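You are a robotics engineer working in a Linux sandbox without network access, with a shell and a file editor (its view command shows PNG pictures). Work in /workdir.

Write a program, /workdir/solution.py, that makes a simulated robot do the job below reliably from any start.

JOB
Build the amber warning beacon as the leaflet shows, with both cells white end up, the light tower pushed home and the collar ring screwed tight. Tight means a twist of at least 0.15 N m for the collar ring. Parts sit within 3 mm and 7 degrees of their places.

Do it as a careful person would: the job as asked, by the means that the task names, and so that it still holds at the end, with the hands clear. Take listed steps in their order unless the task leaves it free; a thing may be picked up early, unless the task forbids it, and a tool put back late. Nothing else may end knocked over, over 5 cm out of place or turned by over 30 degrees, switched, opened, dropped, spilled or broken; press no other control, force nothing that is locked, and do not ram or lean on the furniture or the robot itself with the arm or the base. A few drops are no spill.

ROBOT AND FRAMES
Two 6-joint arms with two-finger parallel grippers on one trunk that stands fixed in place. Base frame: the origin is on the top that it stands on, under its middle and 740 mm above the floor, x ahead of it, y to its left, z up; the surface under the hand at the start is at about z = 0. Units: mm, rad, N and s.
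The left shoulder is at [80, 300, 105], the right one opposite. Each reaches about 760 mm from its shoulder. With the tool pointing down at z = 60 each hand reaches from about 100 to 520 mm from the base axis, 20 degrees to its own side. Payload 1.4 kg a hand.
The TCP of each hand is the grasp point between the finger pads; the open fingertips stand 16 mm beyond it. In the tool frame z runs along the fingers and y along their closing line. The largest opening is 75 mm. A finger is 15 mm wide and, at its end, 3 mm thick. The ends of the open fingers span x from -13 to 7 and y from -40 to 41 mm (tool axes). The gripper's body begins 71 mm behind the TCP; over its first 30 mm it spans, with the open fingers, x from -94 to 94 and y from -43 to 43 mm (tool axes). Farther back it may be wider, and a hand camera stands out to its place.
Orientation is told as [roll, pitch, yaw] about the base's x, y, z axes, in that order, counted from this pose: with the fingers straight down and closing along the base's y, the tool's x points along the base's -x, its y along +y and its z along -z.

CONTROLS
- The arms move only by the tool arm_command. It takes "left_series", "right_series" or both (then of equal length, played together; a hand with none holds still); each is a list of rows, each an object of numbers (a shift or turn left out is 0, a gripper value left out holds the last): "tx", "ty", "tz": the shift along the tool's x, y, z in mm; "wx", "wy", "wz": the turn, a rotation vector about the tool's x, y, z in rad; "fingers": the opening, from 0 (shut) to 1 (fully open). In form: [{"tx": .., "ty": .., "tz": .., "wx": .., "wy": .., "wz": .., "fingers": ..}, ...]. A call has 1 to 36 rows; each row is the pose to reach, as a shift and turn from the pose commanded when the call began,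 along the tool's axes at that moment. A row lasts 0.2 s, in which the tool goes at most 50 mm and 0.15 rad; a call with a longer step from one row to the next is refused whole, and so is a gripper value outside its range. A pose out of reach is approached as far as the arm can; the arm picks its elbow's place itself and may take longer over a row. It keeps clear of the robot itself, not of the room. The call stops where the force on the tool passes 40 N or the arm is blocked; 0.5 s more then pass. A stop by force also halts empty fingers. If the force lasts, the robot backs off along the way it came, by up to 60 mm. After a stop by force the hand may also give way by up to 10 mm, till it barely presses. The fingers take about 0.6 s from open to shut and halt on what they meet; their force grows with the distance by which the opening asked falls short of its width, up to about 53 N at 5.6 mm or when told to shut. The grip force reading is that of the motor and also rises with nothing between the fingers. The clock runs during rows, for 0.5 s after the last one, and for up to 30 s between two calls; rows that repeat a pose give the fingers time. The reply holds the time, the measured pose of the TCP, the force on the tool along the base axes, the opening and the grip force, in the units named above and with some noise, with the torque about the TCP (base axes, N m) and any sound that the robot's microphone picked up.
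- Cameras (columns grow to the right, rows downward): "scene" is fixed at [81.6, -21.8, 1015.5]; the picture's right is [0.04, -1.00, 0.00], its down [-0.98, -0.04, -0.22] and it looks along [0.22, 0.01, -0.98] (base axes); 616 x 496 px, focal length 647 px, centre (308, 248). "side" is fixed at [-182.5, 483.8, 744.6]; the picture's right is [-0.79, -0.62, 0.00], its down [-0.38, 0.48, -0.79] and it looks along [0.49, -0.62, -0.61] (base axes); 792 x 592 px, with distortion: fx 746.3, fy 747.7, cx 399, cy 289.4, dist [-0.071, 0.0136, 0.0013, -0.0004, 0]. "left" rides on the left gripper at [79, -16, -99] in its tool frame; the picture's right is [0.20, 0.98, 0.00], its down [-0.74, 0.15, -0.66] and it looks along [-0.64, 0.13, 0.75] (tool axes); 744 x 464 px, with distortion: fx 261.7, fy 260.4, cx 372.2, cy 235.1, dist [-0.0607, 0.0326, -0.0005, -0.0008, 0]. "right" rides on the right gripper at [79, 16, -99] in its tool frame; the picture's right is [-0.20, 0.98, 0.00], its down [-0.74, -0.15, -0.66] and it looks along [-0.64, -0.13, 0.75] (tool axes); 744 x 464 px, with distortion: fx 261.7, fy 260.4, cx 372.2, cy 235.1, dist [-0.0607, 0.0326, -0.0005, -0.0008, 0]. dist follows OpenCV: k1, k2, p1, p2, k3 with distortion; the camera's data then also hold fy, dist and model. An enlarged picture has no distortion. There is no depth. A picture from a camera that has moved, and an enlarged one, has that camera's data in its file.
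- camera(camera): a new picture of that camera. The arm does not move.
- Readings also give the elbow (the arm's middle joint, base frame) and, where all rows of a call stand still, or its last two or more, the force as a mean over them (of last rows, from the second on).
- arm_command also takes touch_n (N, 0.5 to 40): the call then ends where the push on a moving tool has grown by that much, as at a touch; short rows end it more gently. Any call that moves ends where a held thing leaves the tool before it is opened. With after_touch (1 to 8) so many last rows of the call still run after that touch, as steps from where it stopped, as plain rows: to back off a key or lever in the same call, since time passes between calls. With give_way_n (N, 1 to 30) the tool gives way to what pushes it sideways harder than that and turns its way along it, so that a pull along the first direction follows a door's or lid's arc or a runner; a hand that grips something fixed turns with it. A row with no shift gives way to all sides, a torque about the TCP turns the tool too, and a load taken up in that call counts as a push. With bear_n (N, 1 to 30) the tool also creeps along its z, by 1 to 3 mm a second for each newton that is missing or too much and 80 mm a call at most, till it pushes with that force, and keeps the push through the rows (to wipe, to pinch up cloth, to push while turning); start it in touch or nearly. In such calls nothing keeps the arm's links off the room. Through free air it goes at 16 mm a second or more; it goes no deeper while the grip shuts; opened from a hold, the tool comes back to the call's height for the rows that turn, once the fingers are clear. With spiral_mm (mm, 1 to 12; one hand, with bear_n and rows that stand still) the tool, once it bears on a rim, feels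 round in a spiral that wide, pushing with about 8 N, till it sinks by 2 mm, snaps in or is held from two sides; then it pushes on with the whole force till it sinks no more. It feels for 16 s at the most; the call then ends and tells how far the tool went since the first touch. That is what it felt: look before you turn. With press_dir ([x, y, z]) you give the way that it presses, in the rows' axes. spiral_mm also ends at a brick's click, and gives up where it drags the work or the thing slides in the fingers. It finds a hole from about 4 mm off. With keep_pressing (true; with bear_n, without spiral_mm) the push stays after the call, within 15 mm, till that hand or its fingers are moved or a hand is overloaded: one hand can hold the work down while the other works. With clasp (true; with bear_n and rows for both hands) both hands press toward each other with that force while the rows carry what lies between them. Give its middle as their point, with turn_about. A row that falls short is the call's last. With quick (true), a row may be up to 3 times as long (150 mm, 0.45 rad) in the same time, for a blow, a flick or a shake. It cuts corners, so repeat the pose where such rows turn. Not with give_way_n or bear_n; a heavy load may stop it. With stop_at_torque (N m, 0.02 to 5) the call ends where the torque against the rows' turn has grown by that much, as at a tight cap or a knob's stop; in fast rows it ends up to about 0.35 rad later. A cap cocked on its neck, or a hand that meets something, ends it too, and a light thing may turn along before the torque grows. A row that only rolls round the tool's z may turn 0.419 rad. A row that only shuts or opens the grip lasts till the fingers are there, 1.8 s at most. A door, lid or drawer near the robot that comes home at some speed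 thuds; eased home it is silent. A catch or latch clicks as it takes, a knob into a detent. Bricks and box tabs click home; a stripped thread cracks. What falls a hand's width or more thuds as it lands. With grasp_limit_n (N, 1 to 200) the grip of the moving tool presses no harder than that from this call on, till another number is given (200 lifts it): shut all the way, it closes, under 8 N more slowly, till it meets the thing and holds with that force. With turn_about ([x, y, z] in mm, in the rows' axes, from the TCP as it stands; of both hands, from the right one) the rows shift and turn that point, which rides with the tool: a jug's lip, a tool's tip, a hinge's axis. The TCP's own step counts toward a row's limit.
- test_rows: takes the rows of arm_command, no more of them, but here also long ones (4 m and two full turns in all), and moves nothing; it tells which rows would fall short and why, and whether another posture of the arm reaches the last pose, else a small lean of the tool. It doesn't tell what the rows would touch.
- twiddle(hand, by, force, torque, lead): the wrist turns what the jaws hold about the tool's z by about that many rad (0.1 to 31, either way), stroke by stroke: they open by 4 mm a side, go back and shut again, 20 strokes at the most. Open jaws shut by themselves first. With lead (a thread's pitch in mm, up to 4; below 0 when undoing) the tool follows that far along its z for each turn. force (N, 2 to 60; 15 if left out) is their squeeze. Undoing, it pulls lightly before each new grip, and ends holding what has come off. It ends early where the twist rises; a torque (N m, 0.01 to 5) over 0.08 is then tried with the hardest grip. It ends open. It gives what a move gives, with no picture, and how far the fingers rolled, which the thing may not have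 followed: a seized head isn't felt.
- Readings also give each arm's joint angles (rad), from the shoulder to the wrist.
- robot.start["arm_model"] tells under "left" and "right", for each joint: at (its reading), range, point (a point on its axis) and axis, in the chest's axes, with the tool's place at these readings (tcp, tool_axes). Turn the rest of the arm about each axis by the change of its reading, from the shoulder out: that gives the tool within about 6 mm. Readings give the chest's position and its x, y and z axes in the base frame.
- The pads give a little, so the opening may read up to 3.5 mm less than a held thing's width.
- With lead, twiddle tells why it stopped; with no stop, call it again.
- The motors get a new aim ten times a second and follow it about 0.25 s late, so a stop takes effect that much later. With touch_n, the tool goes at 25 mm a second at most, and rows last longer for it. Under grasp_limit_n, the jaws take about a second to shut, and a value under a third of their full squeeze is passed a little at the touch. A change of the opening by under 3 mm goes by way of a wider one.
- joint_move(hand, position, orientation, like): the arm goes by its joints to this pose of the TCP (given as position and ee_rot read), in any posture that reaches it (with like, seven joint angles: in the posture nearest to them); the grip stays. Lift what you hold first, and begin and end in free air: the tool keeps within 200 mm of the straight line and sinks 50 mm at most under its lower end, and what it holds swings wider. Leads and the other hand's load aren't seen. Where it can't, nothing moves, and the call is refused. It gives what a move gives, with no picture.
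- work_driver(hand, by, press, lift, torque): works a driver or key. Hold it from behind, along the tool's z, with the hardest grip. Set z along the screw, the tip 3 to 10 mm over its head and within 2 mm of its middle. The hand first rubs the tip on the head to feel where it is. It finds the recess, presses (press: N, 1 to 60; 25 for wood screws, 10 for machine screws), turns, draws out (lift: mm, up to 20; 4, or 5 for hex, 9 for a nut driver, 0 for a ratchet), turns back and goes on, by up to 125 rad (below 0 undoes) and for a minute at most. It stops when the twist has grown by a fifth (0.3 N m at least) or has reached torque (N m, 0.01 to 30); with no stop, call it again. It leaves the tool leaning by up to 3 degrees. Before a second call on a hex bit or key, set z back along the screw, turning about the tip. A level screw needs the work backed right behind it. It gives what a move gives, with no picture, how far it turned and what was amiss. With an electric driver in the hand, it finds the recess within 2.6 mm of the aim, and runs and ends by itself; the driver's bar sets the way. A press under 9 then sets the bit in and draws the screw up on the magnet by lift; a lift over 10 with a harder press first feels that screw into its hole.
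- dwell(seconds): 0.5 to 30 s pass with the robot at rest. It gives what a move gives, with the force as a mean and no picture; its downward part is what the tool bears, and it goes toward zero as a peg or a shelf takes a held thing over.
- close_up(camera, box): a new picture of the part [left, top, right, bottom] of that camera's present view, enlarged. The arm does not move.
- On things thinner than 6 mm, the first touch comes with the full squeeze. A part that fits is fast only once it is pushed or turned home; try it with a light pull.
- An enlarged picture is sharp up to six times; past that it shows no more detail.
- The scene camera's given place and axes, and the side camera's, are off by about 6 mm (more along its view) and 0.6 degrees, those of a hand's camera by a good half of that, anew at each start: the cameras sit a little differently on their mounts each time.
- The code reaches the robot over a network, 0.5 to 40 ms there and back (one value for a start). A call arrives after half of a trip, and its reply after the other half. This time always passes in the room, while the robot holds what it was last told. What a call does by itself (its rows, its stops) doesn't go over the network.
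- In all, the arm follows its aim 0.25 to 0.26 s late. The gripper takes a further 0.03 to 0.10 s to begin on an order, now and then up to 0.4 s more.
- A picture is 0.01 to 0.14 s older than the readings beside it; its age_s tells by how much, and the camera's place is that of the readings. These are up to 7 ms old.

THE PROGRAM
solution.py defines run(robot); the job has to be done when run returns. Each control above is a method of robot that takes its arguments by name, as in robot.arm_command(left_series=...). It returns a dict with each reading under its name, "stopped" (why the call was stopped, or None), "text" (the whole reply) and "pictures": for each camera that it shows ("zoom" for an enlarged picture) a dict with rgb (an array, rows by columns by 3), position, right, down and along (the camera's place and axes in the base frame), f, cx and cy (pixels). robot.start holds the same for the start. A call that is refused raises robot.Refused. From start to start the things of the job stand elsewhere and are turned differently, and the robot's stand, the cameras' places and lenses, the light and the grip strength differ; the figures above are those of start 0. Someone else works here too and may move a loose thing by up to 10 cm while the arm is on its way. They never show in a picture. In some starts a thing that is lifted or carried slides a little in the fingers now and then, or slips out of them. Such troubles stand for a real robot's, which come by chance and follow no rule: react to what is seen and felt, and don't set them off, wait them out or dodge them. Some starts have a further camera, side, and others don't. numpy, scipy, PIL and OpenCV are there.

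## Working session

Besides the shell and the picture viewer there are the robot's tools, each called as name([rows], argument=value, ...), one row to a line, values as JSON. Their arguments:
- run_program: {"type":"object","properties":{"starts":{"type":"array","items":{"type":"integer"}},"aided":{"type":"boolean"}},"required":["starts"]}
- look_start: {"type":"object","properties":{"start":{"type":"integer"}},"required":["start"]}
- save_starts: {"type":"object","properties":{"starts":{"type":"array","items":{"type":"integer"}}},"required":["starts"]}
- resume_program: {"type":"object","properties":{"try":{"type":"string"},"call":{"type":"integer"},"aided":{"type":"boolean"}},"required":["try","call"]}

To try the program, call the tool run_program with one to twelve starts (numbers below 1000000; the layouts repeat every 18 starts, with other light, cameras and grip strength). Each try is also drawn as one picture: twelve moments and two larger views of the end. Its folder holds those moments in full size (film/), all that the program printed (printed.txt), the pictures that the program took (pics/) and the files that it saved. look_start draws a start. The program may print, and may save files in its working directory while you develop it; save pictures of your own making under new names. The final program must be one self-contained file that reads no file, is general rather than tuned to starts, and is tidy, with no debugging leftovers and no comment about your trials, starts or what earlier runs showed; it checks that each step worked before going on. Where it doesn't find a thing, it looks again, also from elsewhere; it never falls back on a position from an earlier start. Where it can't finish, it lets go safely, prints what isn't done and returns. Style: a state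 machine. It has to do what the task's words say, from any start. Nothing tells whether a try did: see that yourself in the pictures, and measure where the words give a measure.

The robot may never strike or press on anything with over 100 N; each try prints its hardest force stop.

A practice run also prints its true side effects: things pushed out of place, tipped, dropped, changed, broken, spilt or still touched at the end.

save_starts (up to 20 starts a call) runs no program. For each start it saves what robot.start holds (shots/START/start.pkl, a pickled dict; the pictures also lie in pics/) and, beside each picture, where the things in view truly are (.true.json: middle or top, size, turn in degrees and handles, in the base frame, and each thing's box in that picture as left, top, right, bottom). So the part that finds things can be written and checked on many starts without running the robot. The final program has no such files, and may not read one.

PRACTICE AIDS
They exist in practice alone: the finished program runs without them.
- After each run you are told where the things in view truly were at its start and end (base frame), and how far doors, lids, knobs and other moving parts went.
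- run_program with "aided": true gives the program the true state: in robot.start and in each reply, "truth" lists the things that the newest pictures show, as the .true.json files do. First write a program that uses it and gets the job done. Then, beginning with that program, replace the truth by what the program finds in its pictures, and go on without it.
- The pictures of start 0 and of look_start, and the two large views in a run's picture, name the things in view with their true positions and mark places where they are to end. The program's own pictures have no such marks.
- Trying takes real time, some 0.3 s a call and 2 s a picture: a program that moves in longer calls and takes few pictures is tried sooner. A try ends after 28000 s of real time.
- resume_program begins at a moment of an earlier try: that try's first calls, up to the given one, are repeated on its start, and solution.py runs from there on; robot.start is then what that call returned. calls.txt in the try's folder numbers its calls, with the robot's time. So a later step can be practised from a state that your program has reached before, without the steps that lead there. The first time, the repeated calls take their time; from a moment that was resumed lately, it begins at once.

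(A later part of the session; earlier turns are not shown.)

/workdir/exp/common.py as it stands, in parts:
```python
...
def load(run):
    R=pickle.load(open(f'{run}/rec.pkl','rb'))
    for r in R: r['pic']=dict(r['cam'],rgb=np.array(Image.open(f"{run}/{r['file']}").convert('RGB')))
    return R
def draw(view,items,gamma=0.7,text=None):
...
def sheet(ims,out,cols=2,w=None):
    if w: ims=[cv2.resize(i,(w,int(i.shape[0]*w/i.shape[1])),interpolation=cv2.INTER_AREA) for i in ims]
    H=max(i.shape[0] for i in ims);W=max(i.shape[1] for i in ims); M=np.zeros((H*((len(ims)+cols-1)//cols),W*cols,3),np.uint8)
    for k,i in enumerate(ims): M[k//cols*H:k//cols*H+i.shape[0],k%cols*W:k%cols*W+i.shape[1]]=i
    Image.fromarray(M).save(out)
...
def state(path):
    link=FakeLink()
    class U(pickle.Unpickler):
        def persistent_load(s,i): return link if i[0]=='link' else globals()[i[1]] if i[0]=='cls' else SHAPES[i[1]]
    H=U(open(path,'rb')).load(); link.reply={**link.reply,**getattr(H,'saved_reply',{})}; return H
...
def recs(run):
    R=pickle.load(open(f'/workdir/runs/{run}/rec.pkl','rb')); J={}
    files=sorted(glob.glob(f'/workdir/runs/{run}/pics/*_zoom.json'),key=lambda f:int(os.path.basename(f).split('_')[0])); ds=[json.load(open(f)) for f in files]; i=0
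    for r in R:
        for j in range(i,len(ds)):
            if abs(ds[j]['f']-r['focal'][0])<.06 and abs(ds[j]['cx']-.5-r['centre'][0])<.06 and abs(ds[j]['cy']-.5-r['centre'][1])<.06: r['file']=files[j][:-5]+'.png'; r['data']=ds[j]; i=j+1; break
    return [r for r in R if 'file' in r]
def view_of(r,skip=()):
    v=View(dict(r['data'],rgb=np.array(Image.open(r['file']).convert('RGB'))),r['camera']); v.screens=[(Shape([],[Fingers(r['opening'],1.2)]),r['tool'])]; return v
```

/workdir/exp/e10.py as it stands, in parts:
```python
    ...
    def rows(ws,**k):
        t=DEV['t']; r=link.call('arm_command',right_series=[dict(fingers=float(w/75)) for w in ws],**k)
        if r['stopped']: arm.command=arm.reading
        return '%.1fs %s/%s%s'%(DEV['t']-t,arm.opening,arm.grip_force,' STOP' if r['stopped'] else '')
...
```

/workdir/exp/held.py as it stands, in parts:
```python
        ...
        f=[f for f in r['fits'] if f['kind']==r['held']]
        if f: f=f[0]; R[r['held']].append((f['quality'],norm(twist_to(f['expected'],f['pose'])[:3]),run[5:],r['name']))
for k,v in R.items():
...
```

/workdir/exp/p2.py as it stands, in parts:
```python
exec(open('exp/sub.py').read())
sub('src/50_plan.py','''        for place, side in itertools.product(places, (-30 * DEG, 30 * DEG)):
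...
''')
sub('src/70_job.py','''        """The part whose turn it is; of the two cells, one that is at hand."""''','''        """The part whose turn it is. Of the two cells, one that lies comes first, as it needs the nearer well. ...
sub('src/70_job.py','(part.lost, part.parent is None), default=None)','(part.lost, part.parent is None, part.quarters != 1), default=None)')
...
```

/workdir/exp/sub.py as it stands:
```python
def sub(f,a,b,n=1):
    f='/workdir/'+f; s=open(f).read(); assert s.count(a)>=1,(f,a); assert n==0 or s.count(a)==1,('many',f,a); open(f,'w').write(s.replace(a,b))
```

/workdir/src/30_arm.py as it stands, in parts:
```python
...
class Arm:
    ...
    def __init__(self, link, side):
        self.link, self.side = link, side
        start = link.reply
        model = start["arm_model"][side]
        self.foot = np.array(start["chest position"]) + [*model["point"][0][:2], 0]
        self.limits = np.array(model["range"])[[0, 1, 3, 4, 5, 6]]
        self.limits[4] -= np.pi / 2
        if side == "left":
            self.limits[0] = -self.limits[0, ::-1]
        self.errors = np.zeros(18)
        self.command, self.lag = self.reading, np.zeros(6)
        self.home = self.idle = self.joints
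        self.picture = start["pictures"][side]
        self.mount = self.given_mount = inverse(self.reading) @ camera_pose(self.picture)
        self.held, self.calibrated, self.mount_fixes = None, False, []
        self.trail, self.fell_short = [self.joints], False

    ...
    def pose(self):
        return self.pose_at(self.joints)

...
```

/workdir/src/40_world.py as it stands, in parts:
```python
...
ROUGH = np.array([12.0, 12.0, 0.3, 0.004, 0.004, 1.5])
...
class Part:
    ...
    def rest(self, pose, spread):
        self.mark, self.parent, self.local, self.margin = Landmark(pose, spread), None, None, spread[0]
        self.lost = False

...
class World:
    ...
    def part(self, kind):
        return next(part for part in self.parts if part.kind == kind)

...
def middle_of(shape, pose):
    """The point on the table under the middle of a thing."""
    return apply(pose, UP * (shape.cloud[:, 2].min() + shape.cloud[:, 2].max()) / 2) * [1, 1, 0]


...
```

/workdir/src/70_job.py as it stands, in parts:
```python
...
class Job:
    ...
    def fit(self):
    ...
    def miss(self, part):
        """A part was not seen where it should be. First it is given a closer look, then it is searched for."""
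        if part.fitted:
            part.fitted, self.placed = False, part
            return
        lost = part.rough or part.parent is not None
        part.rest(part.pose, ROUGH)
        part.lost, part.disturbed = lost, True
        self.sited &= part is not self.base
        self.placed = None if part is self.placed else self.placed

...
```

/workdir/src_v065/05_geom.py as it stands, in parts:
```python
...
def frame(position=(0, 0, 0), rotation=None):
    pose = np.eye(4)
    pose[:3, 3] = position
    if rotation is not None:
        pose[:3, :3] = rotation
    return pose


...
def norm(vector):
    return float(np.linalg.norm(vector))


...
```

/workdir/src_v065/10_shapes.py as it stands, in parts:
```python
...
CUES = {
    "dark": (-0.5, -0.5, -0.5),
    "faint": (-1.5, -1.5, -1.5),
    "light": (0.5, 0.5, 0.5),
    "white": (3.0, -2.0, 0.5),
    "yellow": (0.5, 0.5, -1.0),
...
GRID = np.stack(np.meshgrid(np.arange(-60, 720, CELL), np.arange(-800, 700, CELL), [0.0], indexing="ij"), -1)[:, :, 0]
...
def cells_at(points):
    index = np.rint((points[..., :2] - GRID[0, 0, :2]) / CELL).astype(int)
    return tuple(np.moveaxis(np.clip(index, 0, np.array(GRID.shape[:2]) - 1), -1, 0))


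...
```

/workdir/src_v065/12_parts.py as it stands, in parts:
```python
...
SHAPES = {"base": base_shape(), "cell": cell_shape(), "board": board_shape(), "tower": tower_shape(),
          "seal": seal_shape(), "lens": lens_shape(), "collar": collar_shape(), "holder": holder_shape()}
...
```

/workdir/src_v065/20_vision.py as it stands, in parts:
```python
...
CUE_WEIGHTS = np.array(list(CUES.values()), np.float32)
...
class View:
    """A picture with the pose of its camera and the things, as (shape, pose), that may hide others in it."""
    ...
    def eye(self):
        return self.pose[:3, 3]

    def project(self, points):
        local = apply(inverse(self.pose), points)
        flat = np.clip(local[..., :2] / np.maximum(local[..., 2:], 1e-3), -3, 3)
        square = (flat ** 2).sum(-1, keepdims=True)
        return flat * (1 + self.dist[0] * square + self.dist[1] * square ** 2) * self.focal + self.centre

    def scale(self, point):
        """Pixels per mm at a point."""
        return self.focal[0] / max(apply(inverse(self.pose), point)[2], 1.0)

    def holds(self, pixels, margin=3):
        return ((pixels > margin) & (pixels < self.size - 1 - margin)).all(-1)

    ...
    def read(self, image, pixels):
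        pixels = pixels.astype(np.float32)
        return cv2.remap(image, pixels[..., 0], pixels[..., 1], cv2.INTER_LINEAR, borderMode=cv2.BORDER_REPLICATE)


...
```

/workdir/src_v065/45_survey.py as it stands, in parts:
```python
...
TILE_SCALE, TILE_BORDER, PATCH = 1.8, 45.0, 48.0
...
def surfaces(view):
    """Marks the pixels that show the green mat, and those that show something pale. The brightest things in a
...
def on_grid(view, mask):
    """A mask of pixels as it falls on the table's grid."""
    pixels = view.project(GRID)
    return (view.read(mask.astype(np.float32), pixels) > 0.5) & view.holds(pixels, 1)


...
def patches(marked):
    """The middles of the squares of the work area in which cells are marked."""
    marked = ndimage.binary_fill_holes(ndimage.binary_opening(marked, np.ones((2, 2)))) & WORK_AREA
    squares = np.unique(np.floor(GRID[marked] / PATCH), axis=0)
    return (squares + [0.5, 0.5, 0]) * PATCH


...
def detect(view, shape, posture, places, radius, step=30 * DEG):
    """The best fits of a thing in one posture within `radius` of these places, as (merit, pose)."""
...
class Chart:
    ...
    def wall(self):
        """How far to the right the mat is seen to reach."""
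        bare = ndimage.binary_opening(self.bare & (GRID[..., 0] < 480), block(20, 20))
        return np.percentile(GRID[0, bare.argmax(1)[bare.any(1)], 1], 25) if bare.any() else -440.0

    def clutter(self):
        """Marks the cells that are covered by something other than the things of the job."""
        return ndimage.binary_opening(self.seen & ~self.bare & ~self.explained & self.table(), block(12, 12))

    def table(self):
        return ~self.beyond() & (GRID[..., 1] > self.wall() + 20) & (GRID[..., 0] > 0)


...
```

```bash
cd /workdir && grep "scan " runs/065_start208/log.txt | cut -c1-330 | head -12; D=runs/065_start208; ls $D/my | grep collar | head -12 | tr '\n' ' '; python mont.py pics/m1.png 3 520 $D/film/00_0s.png $(ls $D/film/0[34]_*.png | head -1) $D/my/105_collar.jpg $D/my/107_collar.jpg $D/my/451_collar.jpg $D/my/456_collar.jpg; cat src/45_survey.py
```

```text
[10 0s] scan scene cpu 45 found [('base', 183, -398, 0.53), ('cell', 205, -146, 0.35), ('cell', 339, -46, 0.34), ('tower', 319, -422, 0.64), ('seal', 282, -145, 0.84)] lost ['board', 'lens', 'collar', 'holder']
[20 36s] scan scene cpu 12 found [('board', 358, -300, 0.35), ('lens', 280, -284, 0.59)] lost ['collar', 'holder']
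[30 51s] scan scene cpu 4 found [] lost ['collar', 'holder']
[40 58s] scan scene cpu 4 found [] lost ['collar', 'holder']
[47 67s] scan side cpu 3 found [] lost ['collar', 'holder']
[54 67s] scan right cpu 3 found [] lost ['collar', 'holder']
[60 78s] scan side cpu 4 found [] lost ['collar', 'holder']
[66 78s] scan right cpu 3 found [] lost ['collar', 'holder']
[72 89s] scan side cpu 4 found [] lost ['collar', 'holder']
[75 89s] scan right cpu 1 found [] lost ['collar', 'holder']
[441 536s] scan scene cpu 28 found [('collar', 402, 137, 0.39)] lost []
[480 632s] scan scene cpu 23 found [('collar', 402, 137, 0.36)] lost []
105_collar.jpg 107_collar.jpg 447_collar.jpg 449_collar.jpg 451_collar.jpg 453_collar.jpg 454_collar.jpg 456_collar.jpg 458_collar.jpg 459_collar.jpg 462_collar.jpg 464_collar.jpg # ---------------------------------------------------------------- finding things on the table

TILE_SCALE, TILE_BORDER, PATCH = 1.8, 45.0, 48.0
SURE, LIKELY = 0.33, 0.14
LOOKOUTS = ((50, 260), (0, 170), (95, 190), (-35, 190))
# Large things are sought first, so that less of the table is left to search for the small ones.
SEARCH_ORDER = {"seal": 25, "base": 30, "collar": 29, "lens": 25, "board": 18, "cell": 9, "tower": 11}
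POLE = np.array([(-0.12 * z, 0, z, 50 if z < 120 else 30) for z in range(0, 500, 25)])
WORK_AREA = (GRID[..., 0] > 0) & (GRID[..., 0] < 580) & (GRID[..., 1] < 400)


def surfaces(view):
    """Marks the pixels that show the green mat, and those that show something pale. The brightest things in a
    fixed camera's view are white, which tells its colour cast."""
    logs = np.log(cv2.GaussianBlur(view.rgb, (0, 0), 0.7) + 4)
    darkest = logs.min(-1)
    logs -= np.median(logs[darkest >= np.percentile(darkest, 96)], 0)
    green, blue, light = logs @ [-0.75, 1, -0.25], logs @ [0, -1, 1], logs.mean(-1)
    likely = (green >= np.percentile(green, 88)) & (light >= np.percentile(light, 15))
    green, light = green / np.median(green[likely]), light - np.median(light[likely])
    mat = (green > 0.5) & (light > -0.8) & (blue < 0.15)
    return mat, ~mat & (light > -0.5) & (green > -0.3) & (np.ptp(logs, axis=-1) < 0.25)


def shadow_of(view, spheres):
    """Marks the pixels that these spheres cover."""
    image = np.zeros(view.size[::-1], np.uint8)
    for centre, radius in zip(spheres[:, :3], spheres[:, 3]):
        if apply(inverse(view.pose), centre)[2] > 2 * radius:
            cv2.circle(image, view.project(centre).astype(int).tolist(), int(radius * view.scale(centre)) + 1, 1, -1)
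    return image > 0


def on_grid(view, mask):
    """A mask of pixels as it falls on the table's grid."""
    pixels = view.project(GRID)
    return (view.read(mask.astype(np.float32), pixels) > 0.5) & view.holds(pixels, 1)


def block(*sides):
    return np.ones([int(side / CELL) | 1 for side in sides], bool)


def covered_by(view, part, spare):
    """Marks the cells that a part covers in a view, with `spare` mm around them."""
    image = np.zeros(view.size[::-1], np.uint8)
    points = np.vstack([part.points, part.points * [1, 1, 0]])
    cv2.fillConvexPoly(image, cv2.convexHull(view.project(points).astype(np.int32)), 1)
    return ndimage.binary_dilation(on_grid(view, image), block(2 * spare, 2 * spare))


def patches(marked):
    """The middles of the squares of the work area in which cells are marked."""
    marked = ndimage.binary_fill_holes(ndimage.binary_opening(marked, np.ones((2, 2)))) & WORK_AREA
    squares = np.unique(np.floor(GRID[marked] / PATCH), axis=0)
    return (squares + [0.5, 0.5, 0]) * PATCH


def tiles(view, places):
    """Boxes in a view whose enlarged pictures show all of these places, each with the places that it serves."""
    pixels, scales = view.project(places + 15 * UP), np.array([view.scale(place) for place in places])
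    waiting = view.holds(pixels) & (scales > TILE_SCALE / 6)
    while waiting.any():
        scale = np.median(scales[waiting])
        size, border = view.size * np.clip(scale / TILE_SCALE, 1 / 5.9, 1), TILE_BORDER * scale
        corners = np.array(list(itertools.product(*pixels[waiting].T))) - border
        offsets = pixels - corners[:, None]
        served = ((offsets > border - 1) & (offsets < np.maximum(size - border, border + 1))).all(-1) & waiting
        served = served[served.sum(1).argmax()]
        corner = np.clip((pixels[served].min(0) + pixels[served].max(0) - size) / 2, 0, view.size - size)
        yield [*corner, *(corner + size)], places[served]
        waiting &= ~served


def posed(shape, posture, place, yaw):
    """The pose of a thing that rests in a posture with its middle over a place."""
    return upright(place, yaw) @ shifted(posture, -middle_of(shape, posture))


def detect(view, shape, posture, places, radius, step=30 * DEG):
    """The best fits of a thing in one posture within `radius` of these places, as (merit, pose)."""
    period = 2 * np.pi if quarters_of(posture) == 1 else shape.period
    yaws, spread, found = np.arange(0, max(period, step / 2), step), ROUGH * [0.3, 0.3, 3, 1, 1, 0.2], []
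    for place in places:
        tries = [peak for yaw in yaws for peak in search(view, shape, posed(shape, posture, place, yaw), radius, 2.0)]
        found += sorted(tries, key=first, reverse=True)[:3]
    for score, pose in sorted(found, key=first, reverse=True)[:10]:
        if score > 0.25:
            result = fit(view, shape, fit(view, shape, pose, spread, 2.5).pose, spread, 1.2)
            yield result.quality * search(view, shape, result.pose, 0, 1.1)[0][0], levelled(pose, result.pose)


def levelled(resting, seen):
    """A resting pose, shifted and turned on the level to where a thing was seen."""
    return nudged(resting, twist_to(resting, seen) * [1, 1, 0, 0, 0, 1])


class Chart:
    """What the fixed cameras have shown of each cell of the table: bare mat, something pale, or anything else."""

    def __init__(self, arms):
        self.arms = arms
        self.bare, self.pale, self.seen, self.explained = np.zeros((4, *GRID.shape[:2]), bool)

    def enter(self, view):
        """Enters a camera's whole view; gives the cells that the robot does not hide in it, and the bare ones."""
        feet = [[*arm.foot[:2], z, 50] for arm in self.arms for z in (30, 70, 110)]
        robot = np.vstack([POLE, feet, *(arm.outline(arm.joints) + [0, 0, 0, 16] for arm in self.arms)])
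        clear = on_grid(view, ~shadow_of(view, robot))
        for arm in self.arms:
            clear &= FOOT_PLATE.distance(GRID - arm.foot * [1, 1, 0]) > 16
        bare, pale = (on_grid(view, mask) & clear for mask in surfaces(view))
        self.bare, self.pale, self.seen = self.bare | bare, self.pale | pale, self.seen | clear
        return clear, bare

    def beyond(self):
        """Marks the cells behind the line along which the mat ends in pale paper or wall."""
        x, y = GRID[:, 0, 0], GRID[0, :, 1]
        bare = ndimage.binary_opening(self.bare, block(8, 8))

        def share(mask, start, length):
            return np.mean([np.roll(mask, -k, 0) for k in range(int(start / CELL), int((start + length) / CELL))], 0)

        ends = (share(bare, -12, 12) > 0.6) & (share(bare, 0, 90) == 0) & (share(self.pale, 0, 20) > 0.3)
        ends &= ((x > 300) & (x < x[-1] - 90))[:, None]
        known = ends.any(0) | bare[x > x[-1] - 110].any(0)
        known &= ndimage.uniform_filter1d(known.astype(float), 15) > 0.4
        if not known.any():
            return GRID[..., 0] > np.max(x[bare.any(1)], initial=400)
        limits = np.where(ends.any(0), x[ends.argmax(0)], x[-1] - 90)[known]
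        limits = ndimage.median_filter(limits, 41, mode="nearest")
        sides = np.clip(np.searchsorted(y[known], y) + [[-1], [0]], 0, len(limits) - 1)
        return GRID[..., 0] >= ndimage.minimum_filter1d(limits[sides].min(0), 7)

    def wall(self):
        """How far to the right the mat is seen to reach."""
        bare = ndimage.binary_opening(self.bare & (GRID[..., 0] < 480), block(20, 20))
        return np.percentile(GRID[0, bare.argmax(1)[bare.any(1)], 1], 25) if bare.any() else -440.0

    def clutter(self):
        """Marks the cells that are covered by something other than the things of the job."""
        return ndimage.binary_opening(self.seen & ~self.bare & ~self.explained & self.table(), block(12, 12))

    def table(self):
        return ~self.beyond() & (GRID[..., 1] > self.wall() + 20) & (GRID[..., 0] > 0)


class Survey:
    """Finds things anywhere on the table, and charts what else is there."""

    def __init__(self, link, world):
        self.link, self.world, self.chart = link, world, Chart(world.arms)
        self.cameras = [camera for camera in ("scene", "side") if camera in link.reply["pictures"]]
        self.refuted, self.finds, self.views = [], [], []

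    def locate(self):
        """Looks for the lost things with the arm in one posture after another, until all are found. The first
        round uses the camera overhead, the second one the others."""
        arm, self.finds, self.views = self.world.arms[0], [], []
        open_cells = WORK_AREA.copy()
        for number, lookout in enumerate([None, *LOOKOUTS, *LOOKOUTS]):
            if lookout and not self.go(arm, arm.lookout(*lookout)):
                continue
            late = number > len(LOOKOUTS)
            for camera in self.cameras:
                wide = View(self.link.camera(camera))
                clear, bare = self.chart.enter(wide)
                self.views.append(wide)
                if camera == "scene":
                    open_cells &= ~bare
                if (camera == "scene") != late:
                    self.scan(camera, wide, clear & ~bare, thorough=late)
            if late:
                self.scan(arm.side, View(self.link.camera(arm.side), arm.camera), open_cells, thorough=True)
            self.fence()
            if number and not self.lost():
                return
        self.assign(LIKELY)
        self.fence()

    def lost(self):
        return [part for part in self.world.parts if part.lost and part is not self.world.holder]

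    def known(self):
        return [part for part in self.world.parts if not part.lost and not carried_by(part, self.lost())]

    def go(self, arm, q):
        load = arm.held and (arm.held.shape, arm.held.local)
        if self.world.room(arm, q, arm.opening, load) < 10:
            return False
        self.world.travel(arm, q)
        return True

    def scan(self, camera, wide, marked, thorough):
        """Searches the marked cells in enlarged pictures of one camera."""
        marked = marked & self.chart.table()

        def unexplained():
            known = [part for part in self.known() if not thorough and part is not self.world.holder]
            return patches(marked & ~np.any([covered_by(wide, part, 6) for part in known] or [False], 0))

        if not self.lost():
            return
        zooms = [(View(self.link.close_up(camera, box), wide.pose), places)
                 for box, places in tiles(wide, unexplained())]
        for kind in SEARCH_ORDER:
            sought = [part for part in self.lost() if part.kind == kind]
            for posture in max((part.postures for part in sought), key=len, default=[]):
                if any(part.lost for part in sought):
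                    left, shape = unexplained().tolist(), self.world.figure(sought[0])
                    for view, places in zooms:
                        places = [place for place in places if place.tolist() in left]
                        found = detect(view, shape, posture, places, 0.72 * PATCH)
                        self.finds += [(merit, kind, pose) for merit, pose in found]
                    self.assign(SURE)

    def assign(self, least):
        """Takes the best finds for the lost things, unless something else is known to be there."""
        for merit, kind, pose in sorted(self.finds, key=first, reverse=True):
            part, place = next((part for part in self.lost() if part.kind == kind), None), middle_of(SHAPES[kind], pose)
            taken = [(other.middle, max(SEARCH_ORDER[kind], SEARCH_ORDER[other.kind]) + 14 * (other.kind == kind))
                     for other in self.world.parts if other.mark and not other.lost and other is not self.world.holder]
            taken += [(spot, 20) for refuted_kind, spot in self.refuted if refuted_kind == kind]
            if part and merit >= least and all(norm(place - spot) > gap for spot, gap in taken):
                part.rest(pose, ROUGH)

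    def find_holder(self, seal):
        """Finds the holder under the seal ring, with the camera of the hand that is over it."""
        arm, holder = min(self.world.arms, key=lambda arm: norm(arm.pose[:3, 3] - seal.middle)), self.world.holder
        view = View(self.link.camera(arm.side), arm.camera, [arm.fingers, (seal.shape, seal.pose)])
        merit, pose = max(detect(view, holder.shape, frame(), [seal.middle], 6, 3 * DEG), key=first, default=(0, None))
        if merit > SURE:
            holder.rest(pose, ROUGH * [1, 1, 1, 1, 1, 0.04])
            self.fence()

    def fence(self):
        """Tells the world what to keep away from: the leaflets, the wall, and other things on the table."""
        for view, part in itertools.product(self.views, self.known()):
            self.chart.explained |= covered_by(view, part, 14)
        self.world.obstacles = [Obstacle([Relief(self.chart.beyond(), 270, 22 * DEG)], margin=8),
                                Obstacle([Box((-900, -2000, 0), (1500, self.chart.wall(), 1500))], margin=15),
                                Obstacle([Relief(self.chart.clutter(), 75 if self.lost() else 50)], margin=4)]
```

View /workdir/pics/m1.png

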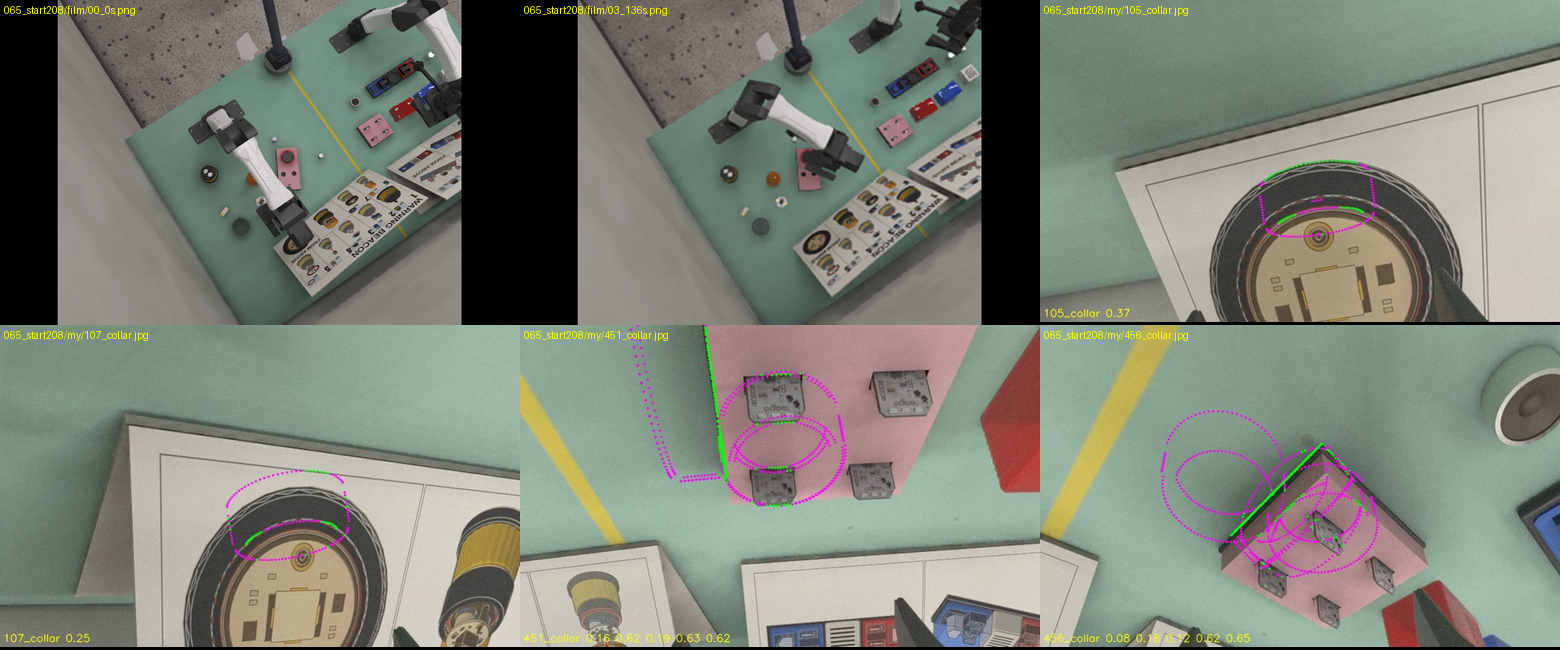

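```bash
cd /workdir && grep -n "GRID\b.*=\|^CELL" src/10_shapes.py src/05_geom.py | head; cat > exp/t208.py <<'EOF'
exec(open('/workdir/exp/common.py').read())
J=state('/workdir/runs/065_start208/state_107.pkl'); W=J.world; C=J.survey.chart
print('wall',C.wall())
im=np.zeros((*GRID.shape[:2],3),np.uint8); im[C.seen]=(90,90,90); im[C.bare]=(0,140,0); im[C.pale&~C.bare]=(220,220,220); b=~C.table(); im[b]=im[b]//2+np.array([0,0,110],np.uint8)
im[C.clutter()]=(255,0,0)
im=cv2.resize(im[::-1,::-1],None,fx=2,fy=2,interpolation=cv2.INTER_NEAREST)
Image.fromarray(im).save('pics/m1.png'); print(im.shape,GRID[0,0],GRID[-1,-1])
fs=sorted(glob.glob('runs/065_start208/pics/*_zoom.json'),key=lambda f:int(os.path.basename(f).split('_')[0]))[:40]
P=np.array([468,-470,10.])
for f in fs:
    d=json.load(open(f)); v=View(dict(d,rgb=np.array(Image.open(f[:-5]+'.png').convert('RGB'))))
    if v.eye[2]>600 and v.holds(v.project(P)):
        r=sorted(detect(v,SHAPES['collar'],frame(),[P*[1,1,0]],0.72*PATCH),key=first,reverse=True)
        print(f[-14:],v.project(P).round(),'%.2f'%v.scale(P),[(round(m,2),p[:2,3].round()) for m,p in r[:2]])
EOF
python exp/t208.py; cat exp/dry_a.txt | cut -c1-250
```

```text
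src/10_shapes.py:17:CELL = 4.0
src/10_shapes.py:18:GRID = np.stack(np.meshgrid(np.arange(-60, 720, CELL), np.arange(-800, 700, CELL), [0.0], indexing="ij"), -1)[:, :, 0]
wall -572.0
(390, 750, 3) [ -60. -800.    0.] [716. 696.   0.]
/007_zoom.json [106. 318.] 1.83 []
/019_zoom.json [105. 443.] 1.84 []
/030_zoom.json [105. 419.] 1.84 []
/041_zoom.json [105. 419.] 1.84 []
0 2 cpu 32 base 340,-180,-6 base>340,-180 tower(1,12)>385,-240 tower(0,-35) |
2 2 cpu 41 base 280,-315,-33 base>280,-315 tower(1,-12)>340,-420 tower(0,-35) |
3 2 cpu 36 base 310,-165,58 base>310,-165 tower(0,-24) |
4 2 cpu 11 base 288,-390,137 tower(0,-24) |
5 2 cpu 33 base 370,-255,-21 base>370,-255 tower(0,-24) |
6 2 cpu 44 base 310,-255,-19 base>310,-255 tower(0,-24) |
7 2 cpu 92 base 310,-195,-7 base>310,-195 tower(0,-6)>370,-360 tower(0,-35) |
```

View /workdir/pics/m1.png

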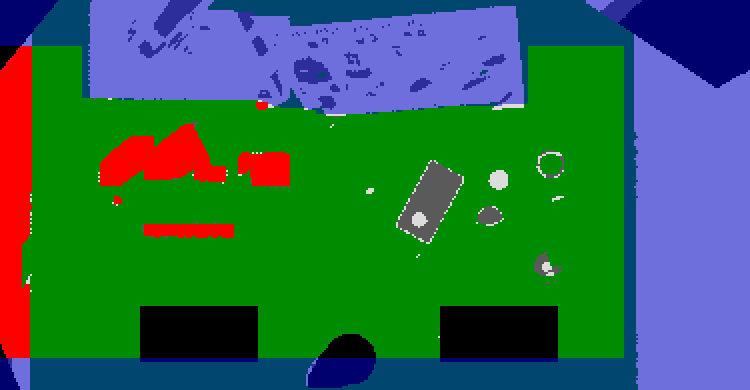

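```bash
cd /workdir && cat > exp/t208.py <<'EOF'
exec(open('/workdir/exp/common.py').read())
fs=sorted(glob.glob('runs/065_start208/pics/*.json'),key=lambda f:int(os.path.basename(f).split('_')[0]))[:85]
P=np.array([388,-406,0.]); ims=[]
for f in fs:
    d=json.load(open(f))
    if 'f' not in d: continue
    v=View(dict(d,rgb=np.array(Image.open(f[:-5]+'.png').convert('RGB'))))
    if not v.holds(v.project(P)): continue
    if 'zoom' in f:
        r=sorted(detect(v,SHAPES['collar'],frame(),[P],0.72*PATCH),key=first,reverse=True)
        print(f[-14:],v.eye.round(),v.project(P).round(),'%.2f'%v.scale(P),[(round(m,2),p[:2,3].round()) for m,p in r[:2]])
        if r and len(ims)<6:
            u=v.project(P).astype(int); im=draw(v,[(SHAPES['collar'],r[0][1])]); im=np.pad(im,((90,90),(90,90),(0,0)))[u[1]:u[1]+180,u[0]:u[0]+180]; ims.append(cv2.resize(im,None,fx=2,fy=2))
    elif 'scene' in f or 'side' in f:
        bare=on_grid(v,surfaces(v)[0]); near=np.linalg.norm(GRID-P,axis=-1)<45; pt=patches(~bare&near); print(f[-14:],'cells',(~bare&near).sum(),'patches',pt[:,:2].tolist())
sheet(ims,'pics/m1.png',3)
EOF
python exp/t208.py; grep -n -A12 "^def collar_shape" src/12_parts.py; grep -n -A4 "^CUES" src/10_shapes.py
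```

```text
000_scene.json cells 85 patches [[360.0, -408.0], [360.0, -360.0], [408.0, -408.0], [408.0, -360.0]]
/000_side.json cells 357 patches [[360.0, -456.0], [360.0, -408.0], [360.0, -360.0], [408.0, -456.0], [408.0, -408.0], [408.0, -360.0], [456.0, -408.0]]
003_scene.json cells 82 patches [[360.0, -408.0], [360.0, -360.0], [408.0, -408.0], [408.0, -360.0]]
/007_zoom.json [ 453. -370. 1408.] [126. 130.] 1.80 [(np.float64(0.12), array([ 394., -400.])), (np.float64(0.08), array([ 394., -407.]))]
/008_zoom.json [ 453. -370. 1408.] [461. 476.] 1.83 [(np.float64(0.17), array([ 389., -403.]))]
/011_side.json cells 357 patches [[360.0, -456.0], [360.0, -408.0], [360.0, -360.0], [408.0, -456.0], [408.0, -408.0], [408.0, -360.0], [456.0, -408.0]]
014_scene.json cells 69 patches [[360.0, -408.0], [360.0, -360.0], [408.0, -408.0], [408.0, -360.0]]
/019_zoom.json [ 453. -370. 1408.] [125. 254.] 1.80 [(np.float64(0.11), array([ 395., -403.])), (np.float64(0.1), array([ 393., -408.]))]
/022_side.json cells 354 patches [[360.0, -456.0], [360.0, -408.0], [360.0, -360.0], [408.0, -456.0], [408.0, -408.0], [408.0, -360.0], [456.0, -408.0]]
025_scene.json cells 72 patches [[360.0, -408.0], [360.0, -360.0], [408.0, -408.0], [408.0, -360.0]]
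/030_zoom.json [ 453. -370. 1408.] [125. 230.] 1.80 [(np.float64(0.1), array([ 387., -410.])), (np.float64(0.1), array([ 395., -401.]))]
/033_side.json cells 354 patches [[360.0, -456.0], [360.0, -408.0], [360.0, -360.0], [408.0, -456.0], [408.0, -408.0], [408.0, -360.0], [456.0, -408.0]]
036_scene.json cells 73 patches [[360.0, -408.0], [360.0, -360.0], [408.0, -408.0], [408.0, -360.0]]
/041_zoom.json [ 453. -370. 1408.] [125. 230.] 1.80 [(np.float64(0.1), array([ 395., -401.])), (np.float64(0.08), array([ 389., -410.]))]
/043_zoom.json [ 453. -370. 1408.] [363. 488.] 1.83 [(np.float64(0.07), array([ 391., -410.]))]
/044_side.json cells 354 patches [[360.0, -456.0], [360.0, -408.0], [360.0, -360.0], [408.0, -456.0], [408.0, -408.0], [408.0, -360.0], [456.0, -408.0]]
047_scene.json cells 75 patches [[360.0, -408.0], [360.0, -360.0], [408.0, -408.0], [408.0, -360.0]]
/048_side.json cells 354 patches [[360.0, -456.0], [360.0, -408.0], [360.0, -360.0], [408.0, -456.0], [408.0, -408.0], [408.0, -360.0], [456.0, -408.0]]
/049_zoom.json [-395. 1413.  569.] [583. 125.] 1.36 [(np.float64(0.11), array([ 398., -400.])), (np.float64(0.11), array([ 399., -401.]))]
/051_zoom.json [-395. 1413.  569.] [ 79. 310.] 1.77 [(np.float64(0.11), array([ 398., -399.])), (np.float64(0.11), array([ 399., -401.]))]
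061_scene.json cells 71 patches [[360.0, -408.0], [360.0, -360.0], [408.0, -408.0], [408.0, -360.0]]
/062_side.json cells 354 patches [[360.0, -456.0], [360.0, -408.0], [360.0, -360.0], [408.0, -456.0], [408.0, -408.0], [408.0, -360.0], [456.0, -408.0]]
/063_zoom.json [-395. 1413.  569.] [576. 141.] 1.40 [(np.float64(0.11), array([ 398., -399.])), (np.float64(0.11), array([ 398., -399.]))]
/065_zoom.json [-395. 1413.  569.] [ 79. 310.] 1.77 [(np.float64(0.11), array([ 398., -399.])), (np.float64(0.11), array([ 398., -399.]))]
/067_zoom.json [ 153. -282.  250.] [116. 269.] 1.52 []
/069_zoom.json [ 153. -282.  250.] [278. 404.] 1.15 []
/071_zoom.json [ 153. -282.  250.] [ 73. 408.] 1.14 []
/072_zoom.json [ 153. -282.  250.] [233.  73.] 2.07 []
075_scene.json cells 68 patches [[360.0, -408.0], [408.0, -408.0], [408.0, -360.0]]
/076_side.json cells 354 patches [[360.0, -456.0], [360.0, -408.0], [360.0, -360.0], [408.0, -456.0], [408.0, -408.0], [408.0, -360.0], [456.0, -408.0]]
/077_zoom.json [-395. 1413.  569.] [576. 141.] 1.40 [(np.float64(0.11), array([ 398., -399.])), (np.float64(0.11), array([ 398., -399.]))]
/079_zoom.json [-395. 1413.  569.] [ 79. 310.] 1.77 [(np.float64(0.11), array([ 398., -399.])), (np.float64(0.11), array([ 398., -399.]))]
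/081_zoom.json [ 160. -350.  249.] [330. 317.] 1.31 []
/082_zoom.json [ 160. -350.  249.] [390. 300.] 1.07 []
/087_zoom.json [ 142. -341.  232.] [736. 222.] 2.53 []
/088_zoom.json [ 142. -341.  232.] [585. 420.] 1.42 []
/095_zoom.json [ 126. -417.  229.] [433. 275.] 2.29 []
/101_zoom.json [ 270. -385.  167.] [550. 309.] 3.29 []
/104_zoom.json [ 294. -289.  164.] [ 69. 344.] 3.19 []
/106_zoom.json [ 218. -278.  209.] [181. 416.] 1.98 []
75:def collar_shape():
76-    bore = [Rim(23.05, 19.5, "dark", "out", "near", seen=ABOVE), Rim(25.8, 0, "dark", "up", "far", seen=ABOVE),
77-            Rim(25.8, 0, "dark", "out", "near", seen=BELOW), Rim(23.05, 19.5, "dark", "out", seen=BELOW)]
78-    return Shape(caps((29.45, 0), (28.25, 19.5), "dark") + [Flank((29.25, 2), (29.25, 17.5), "dark")] + bore,
79-                 [Tube(29.2, 0, 17, 26.0), Tube(28.2, 17, 19.5, 23.05)])
80-
81-
82-def holder_shape():
83-    """The pink slab on whose boss the seal ring comes; the boss is at its origin."""
84-    slab = (-34, -36, 3), (110, 36, HOLDER_TOP)
85-    pockets = [Rim(8.1, HOLDER_TOP, "dark", at=(55.9, y)) for y in (-18, 18)]
86-    solids = [Box((-36, -38, 0), (112, 38, 3)), Box(*slab), Tube(19.5, 0, 29.5)]
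87-    return Shape(box_outline(*slab, "red") + pockets, solids, 2 * np.pi)
4:CUES = {
5-    "dark": (-0.5, -0.5, -0.5),
6-    "faint": (-1.5, -1.5, -1.5),
7-    "light": (0.5, 0.5, 0.5),
8-    "white": (3.0, -2.0, 0.5),
```

View /workdir/pics/m1.png

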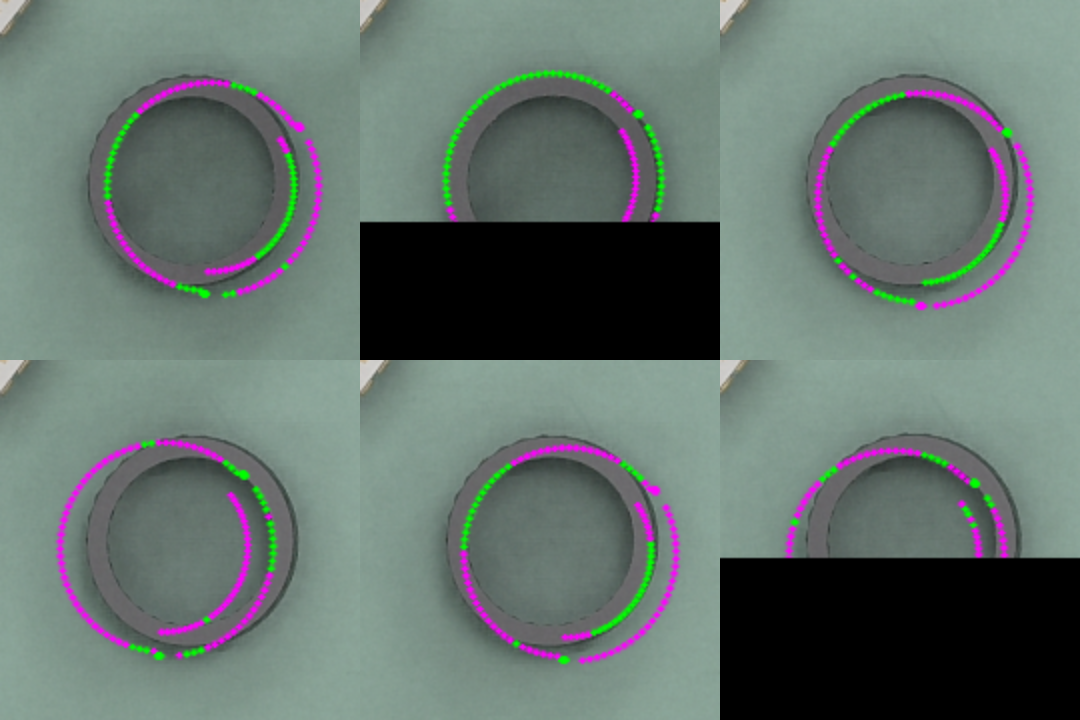

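```bash
cd /workdir && sed -n 1,16p src/10_shapes.py; cat > exp/cue.py <<'EOF'
exec(open('/workdir/exp/common.py').read())
OPT=[(-.5,-.5,-.5),(.4,-2.1,.2),(1,-3,.5),(1.5,-4,1)]
names=list(CUES); di=names.index('dark'); base=CUE_WEIGHTS.copy()
out=[]
for run in sorted(r for n in ('043','046','058','062','065') for r in glob.glob(f'runs/{n}_start*')):
    R=pickle.load(open(run+'/rec.pkl','rb'))
    P=next((p for r in R for k,p,_ in r['world'] if k=='collar' and p[2,3]>-500),None)
    P=P[:3,3]*[1,1,0] if '208' not in run else np.array([388,-406,0.])
    fs=sorted(glob.glob(run+'/pics/*_zoom.json'),key=lambda f:int(os.path.basename(f).split('_')[0]))[:20]
    best=np.zeros(len(OPT)); n=0
    for f in fs:
        d=json.load(open(f))
        if d['position'][2]<500: continue
        v=View(dict(d,rgb=np.zeros((8,8,3)))); im=Image.open(f[:-5]+'.png'); v.size=np.array(im.size)
        if not v.holds(v.project(P),50) or n>=2: continue
        v=View(dict(d,rgb=np.array(im.convert('RGB')))); n+=1
        for i,o in enumerate(OPT):
            CUE_WEIGHTS[di]=o; best[i]=max([best[i]]+[m for m,p in detect(v,SHAPES['collar'],frame(),[P],20)])
    if n: out.append(best); print(run[5:],best.round(2),end=' | ') if best.min()<.5 else None
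out=np.array(out); print(); print(np.percentile(out,[0,5,10,25,50],axis=0).round(2))
EOF
time python exp/cue.py
```

```text
# ---------------------------------------------------------------- shapes

# What tells the two sides of an edge apart: weights on the logarithms of red, green and blue.
CUES = {
    "dark": (-0.5, -0.5, -0.5),
    "faint": (-1.5, -1.5, -1.5),
    "light": (0.5, 0.5, 0.5),
    "white": (3.0, -2.0, 0.5),
    "yellow": (0.5, 0.5, -1.0),
    "blue": (-1.0, 0.0, 1.0),
    "red": (1.5, -1.5, 0.0),
    "amber": (1.5, -0.5, -1.0),
}
# From where an edge may count: ranges of the sine of the eye's elevation over it.
ALWAYS, ABOVE, BELOW, STEEP, ASLANT = (-1, 1), (0, 1), (-1, 0), (0.93, 1), (0, 0.93)
SIDES = {"in": (-1, 0), "out": (1, 0), "up": (0, 1), "down": (0, -1)}
043_start154 [0.32 0.35 0.37 0.37] | 043_start157 [0.09 0.41 0.49 0.54] | 043_start162 [0.26 0.41 0.52 0.62] | 043_start166 [0.43 0.48 0.5  0.53] | 046_start172 [0.38 0.4  0.41 0.42] | 046_start173 [0.36 0.53 0.61 0.69] | 046_start181 [0.42 0.5  0.54 0.56] | 058_start182 [0.44 0.52 0.56 0.61] | 058_start183 [0.46 0.63 0.7  0.75] | 058_start185 [0.48 0.64 0.7  0.74] | 058_start186 [0. 0. 0. 0.] | 058_start190 [0.12 0.14 0.16 0.19] | 058_start191 [0.46 0.43 0.49 0.51] | 062_start194 [0.   0.   0.07 0.09] | 062_start198 [0.16 0.28 0.42 0.5 ] | 062_start199 [0.37 0.5  0.55 0.59] | 062_start202 [0.1  0.23 0.31 0.38] | 062_start203 [0.   0.41 0.56 0.67] | 062_start204 [0.42 0.61 0.67 0.72] | 062_start205 [0.33 0.49 0.59 0.66] | 065_start206 [0.32 0.46 0.52 0.59] | 065_start208 [0.12 0.3  0.43 0.55] | 065_start209 [0.46 0.65 0.73 0.78] | 065_start210 [0.39 0.57 0.65 0.73] | 065_start216 [0.34 0.44 0.49 0.53] | 065_start217 [0.13 0.2  0.22 0.25] | 
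[[0.   0.   0.   0.  ]
 [0.09 0.2  0.22 0.25]
 [0.12 0.3  0.41 0.42]
 [0.37 0.47 0.53 0.59]
 [0.55 0.66 0.73 0.78]]
real	1m33.387s
user	1m27.021s
sys	0m0.913s
```

```bash
cd /workdir && cat > exp/cue2.py <<'EOF'
exec(open('/workdir/exp/common.py').read())
OPT=[(-.5,-.5,-.5),(.4,-2.1,.2),(1,-3,.5)]
di=list(CUES).index('dark'); rows=collections.defaultdict(list)
for run in ['065_start%d'%k for k in (206,207,209,210,211,212,213,214,215)]+['062_start%d'%k for k in (194,198,202,203)]:
    for r in recs(run):
        f=[f for f in r['fits'] if f['kind']=='collar']
        if len(f)!=1 or f[0]['quality']<.5: continue
        f=f[0]; v=view_of(r); v.screens+=[(SHAPES[k],p) for k,p,_ in r['world'] if k!='collar' and p[2,3]>-500 and norm(p[:2,3]-f['pose'][:2,3])<110]
        res=[]
        for o in OPT:
            CUE_WEIGHTS[di]=o; res.append(fit(v,SHAPES['collar'],fit(v,SHAPES['collar'],f['expected'] if norm(f['expected'][:3,3]-f['pose'][:3,3])<2 else f['pose'],f['doubt'],1.5).pose,f['doubt'],1.0))
        ctx='held' if r['held']=='collar' else 'seated' if f['pose'][2,3]>20 else 'table'
        if ctx=='held' and 'base' in r['name']: ctx='held over base'
        rows[ctx].append([x.quality for x in res]+[norm(x.pose[:3,3]-res[0].pose[:3,3]) for x in res[1:]]+[x.pose[2,3]-res[0].pose[2,3] for x in res[1:]])
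for k,v in rows.items(): print(k,len(v)); print(np.percentile(v,[0,5,50,95,100],axis=0).round(2))
EOF
time python exp/cue2.py
```

```text
table 53
[[ 0.71  0.77  0.79  0.    0.   -0.01 -0.01]
 [ 0.76  0.78  0.81  0.    0.   -0.   -0.01]
 [ 0.82  0.87  0.88  0.    0.    0.    0.  ]
 [ 0.93  0.96  0.96  0.02  0.03  0.02  0.02]
 [ 0.95  0.96  0.97  0.03  0.04  0.03  0.04]]
held 13
[[ 0.85  0.94  0.96  0.    0.   -0.   -0.  ]
 [ 0.87  0.94  0.96  0.    0.   -0.    0.  ]
 [ 0.96  0.97  0.98  0.01  0.01  0.01  0.01]
 [ 0.99  1.    1.    0.07  0.09  0.06  0.08]
 [ 1.    1.    1.    0.07  0.11  0.06  0.1 ]]
held over base 134
[[ 0.73  0.71  0.66  0.    0.   -0.01 -0.04]
 [ 0.74  0.74  0.72  0.    0.   -0.01 -0.02]
 [ 0.92  0.91  0.9   0.    0.01 -0.    0.  ]
 [ 0.99  0.99  0.99  0.02  0.03  0.01  0.01]
 [ 1.    1.    1.    0.08  0.08  0.02  0.04]]
seated 92
[[ 0.82  0.81  0.76  0.    0.   -0.02 -0.02]
 [ 0.86  0.84  0.82  0.    0.   -0.01 -0.01]
 [ 0.92  0.92  0.91  0.    0.01  0.    0.  ]
 [ 0.95  0.95  0.95  0.01  0.03  0.01  0.01]
 [ 0.95  0.96  0.95  0.06  0.07  0.06  0.07]]
real	1m40.116s
user	1m35.296s
sys	0m1.192s
```

```bash
cd /workdir && cat > exp/p3.py <<'EOF'
exec(open('exp/sub.py').read())
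sub('src/10_shapes.py','''    "faint": (-1.5, -1.5, -1.5),
''','''    "faint": (-1.5, -1.5, -1.5),
    "grey": (1.0, -3.0, 0.5),
''')
s=open('src/12_parts.py').read(); a=s.index('def collar_shape'); b=s.index('def holder_shape')
open('src/12_parts.py','w').write(s[:a]+s[a:b].replace('"dark"','"grey"')+s[b:])
sub('src/70_job.py','''        lost = part.rough or part.parent is not None
        part.rest(part.pose, ROUGH)
        part.lost, part.disturbed = lost, True
''','''        lost, part.disturbed = part.rough or part.parent is not None, part.disturbed or not part.rough
        part.rest(part.pose, ROUGH)
        part.lost = lost
''')
sub('src/45_survey.py','''        """Takes the best finds for the lost things, unless something else is known to be there."""
''','''        """Takes the best finds on the table for the lost things, unless something else is known to be there."""
        table = self.chart.table()
''')
sub('src/45_survey.py','if part and merit >= least and all(','if part and merit >= least and table[cells_at(place)] and all(')
EOF
python exp/p3.py; grep -n -A4 "^def cells_at" src/*.py; cat exp/sv.py; cat exp/dry_a.txt | cut -c1-250 | tail -n +8
```

```text
src/10_shapes.py:137:def cells_at(points):
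src/10_shapes.py-138-    index = np.rint((points[..., :2] - GRID[0, 0, :2]) / CELL).astype(int)
src/10_shapes.py-139-    return tuple(np.moveaxis(np.clip(index, 0, np.array(GRID.shape[:2]) - 1), -1, 0))
src/10_shapes.py-140-
src/10_shapes.py-141-
exec(open('/workdir/exp/common.py').read())
NAMES = {'beacon base': 'base', 'blue cell': 'cell', 'round flasher board': 'board', 'seal ring': 'seal', 'amber lens': 'lens', 'light tower': 'tower', 'collar ring': 'collar'}
def truth(k):
    T={}
    for f in glob.glob(f'/workdir/shots/{k%18}/pics/*.true.json'):
        for t in json.load(open(f))['things']: T[(t['name'],tuple(t['centre']))]=t
    return [(NAMES.get(t['name'],t['name']),np.array(t['centre']),t) for t in T.values()]
def views(k):
    out=pickle.load(open(glob.glob(f'/workdir/runs/02[78]_start{k}/views.pkl')[0],'rb'))
    for o in out: o['pic']['rgb']=cv2.imdecode(o['pic']['rgb'],1)
    return out
def pic(run,n):
    f=glob.glob(f'/workdir/runs/{run}/pics/{n:03d}_*.png')[0]; d=json.load(open(f[:-4]+'.json')); d['rgb']=np.array(Image.open(f).convert('RGB')); return d
8 2 cpu 68 base 280,-210,-7 base>280,-210 tower(0,-30) |
9 2 cpu 68 base 317,-138,-111 tower(0,-35) |
10 2 cpu 59 base 265,-405,-57 base>265,-405 tower(0,-18)>325,-450 tower(0,-35) |
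```

```bash
cd /workdir && cat > exp/cue3.py <<'EOF'
exec(open('/workdir/exp/common.py').read())
gi=list(CUES).index('grey'); out=[]
for run in sorted(r for n in ('062','065') for r in glob.glob(f'runs/{n}_start*')):
    R=pickle.load(open(run+'/rec.pkl','rb')); Wd=R[0]['world']
    P=next(p for k,p,_ in Wd if k=='collar')[:3,3]*[1,1,0] if '208' not in run else np.array([388,-406,0.])
    B=next(p for k,p,_ in Wd if k=='base')[:3,3]*[1,1,0]
    fs=sorted(glob.glob(run+'/pics/*_zoom.json'),key=lambda f:int(os.path.basename(f).split('_')[0]))[:12]
    best=[(0,None),(0,None)]
    for f in fs:
        d=json.load(open(f))
        if d['position'][2]<500: continue
        v=View(dict(d,rgb=np.array(Image.open(f[:-5]+'.png').convert('RGB'))))
        places=[middle_of(SHAPES[k],p) for k,p,_ in Wd if k in('lens','seal','board','holder') and p[2,3]>-500]+[np.array([x,y,0.]) for x in (180,230,290,340) for y in (120,180,240,300,360)]
        places=[p for p in places if v.holds(v.project(p),40)]
        for i,o in enumerate([(-.5,-.5,-.5),(1,-3,.5)]):
            CUE_WEIGHTS[gi]=o
            best[i]=max([best[i]]+[(round(m,2),p[:2,3].round().tolist()) for m,p in detect(v,SHAPES['collar'],frame(),places,34) if norm(p[:2,3]-P[:2])>30 and norm(p[:2,3]-B[:2])>30],key=first)
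    near=best[1][1] and min((norm(middle_of(SHAPES[k],p)[:2]-best[1][1]),k) for k,p,_ in Wd)
    print(run[5:],float(best[0][0]),float(best[1][0]),best[1][1],near and near[0]<30 and near[1])
EOF
time python exp/cue3.py
```

```text
062_start194 0.06 0.07 [289.0, 44.0] seal
062_start195 0.05 0.04 [297.0, -77.0] seal
062_start196 0.0 0.05 [226.0, 51.0] seal
062_start197 0.07 0.09 [188.0, 43.0] seal
062_start198 0.06 0.08 [268.0, 65.0] seal
062_start199 0.05 0.06 [188.0, -26.0] seal
062_start200 0.06 0.07 [300.0, -235.0] seal
062_start201 0.06 0.07 [166.0, 19.0] seal
062_start202 0.09 0.14 [180.0, -182.0] seal
062_start203 0.05 0.08 [258.0, -78.0] seal
062_start204 0.1 0.09 [267.0, 313.0] False
062_start205 0.07 0.1 [154.0, -19.0] seal
065_start206 0.08 0.12 [290.0, -34.0] seal
065_start207 0.0 0.05 [301.0, 37.0] seal
065_start208 0.08 0.08 [247.0, 391.0] False
065_start209 0.06 0.1 [295.0, 62.0] seal
065_start210 0.1 0.11 [293.0, -6.0] seal
065_start211 0.06 0.08 [225.0, 69.0] seal
065_start212 0.0 0.08 [289.0, 66.0] seal
065_start213 0.04 0.07 [297.0, -76.0] seal
065_start214 0.09 0.13 [226.0, 38.0] seal
065_start215 0.05 0.06 [183.0, 39.0] seal
065_start216 0.03 0.07 [259.0, 39.0] seal
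065_start217 0.08 0.11 [204.0, -19.0] seal
real	1m14.927s
user	1m10.931s
sys	0m3.456s
```

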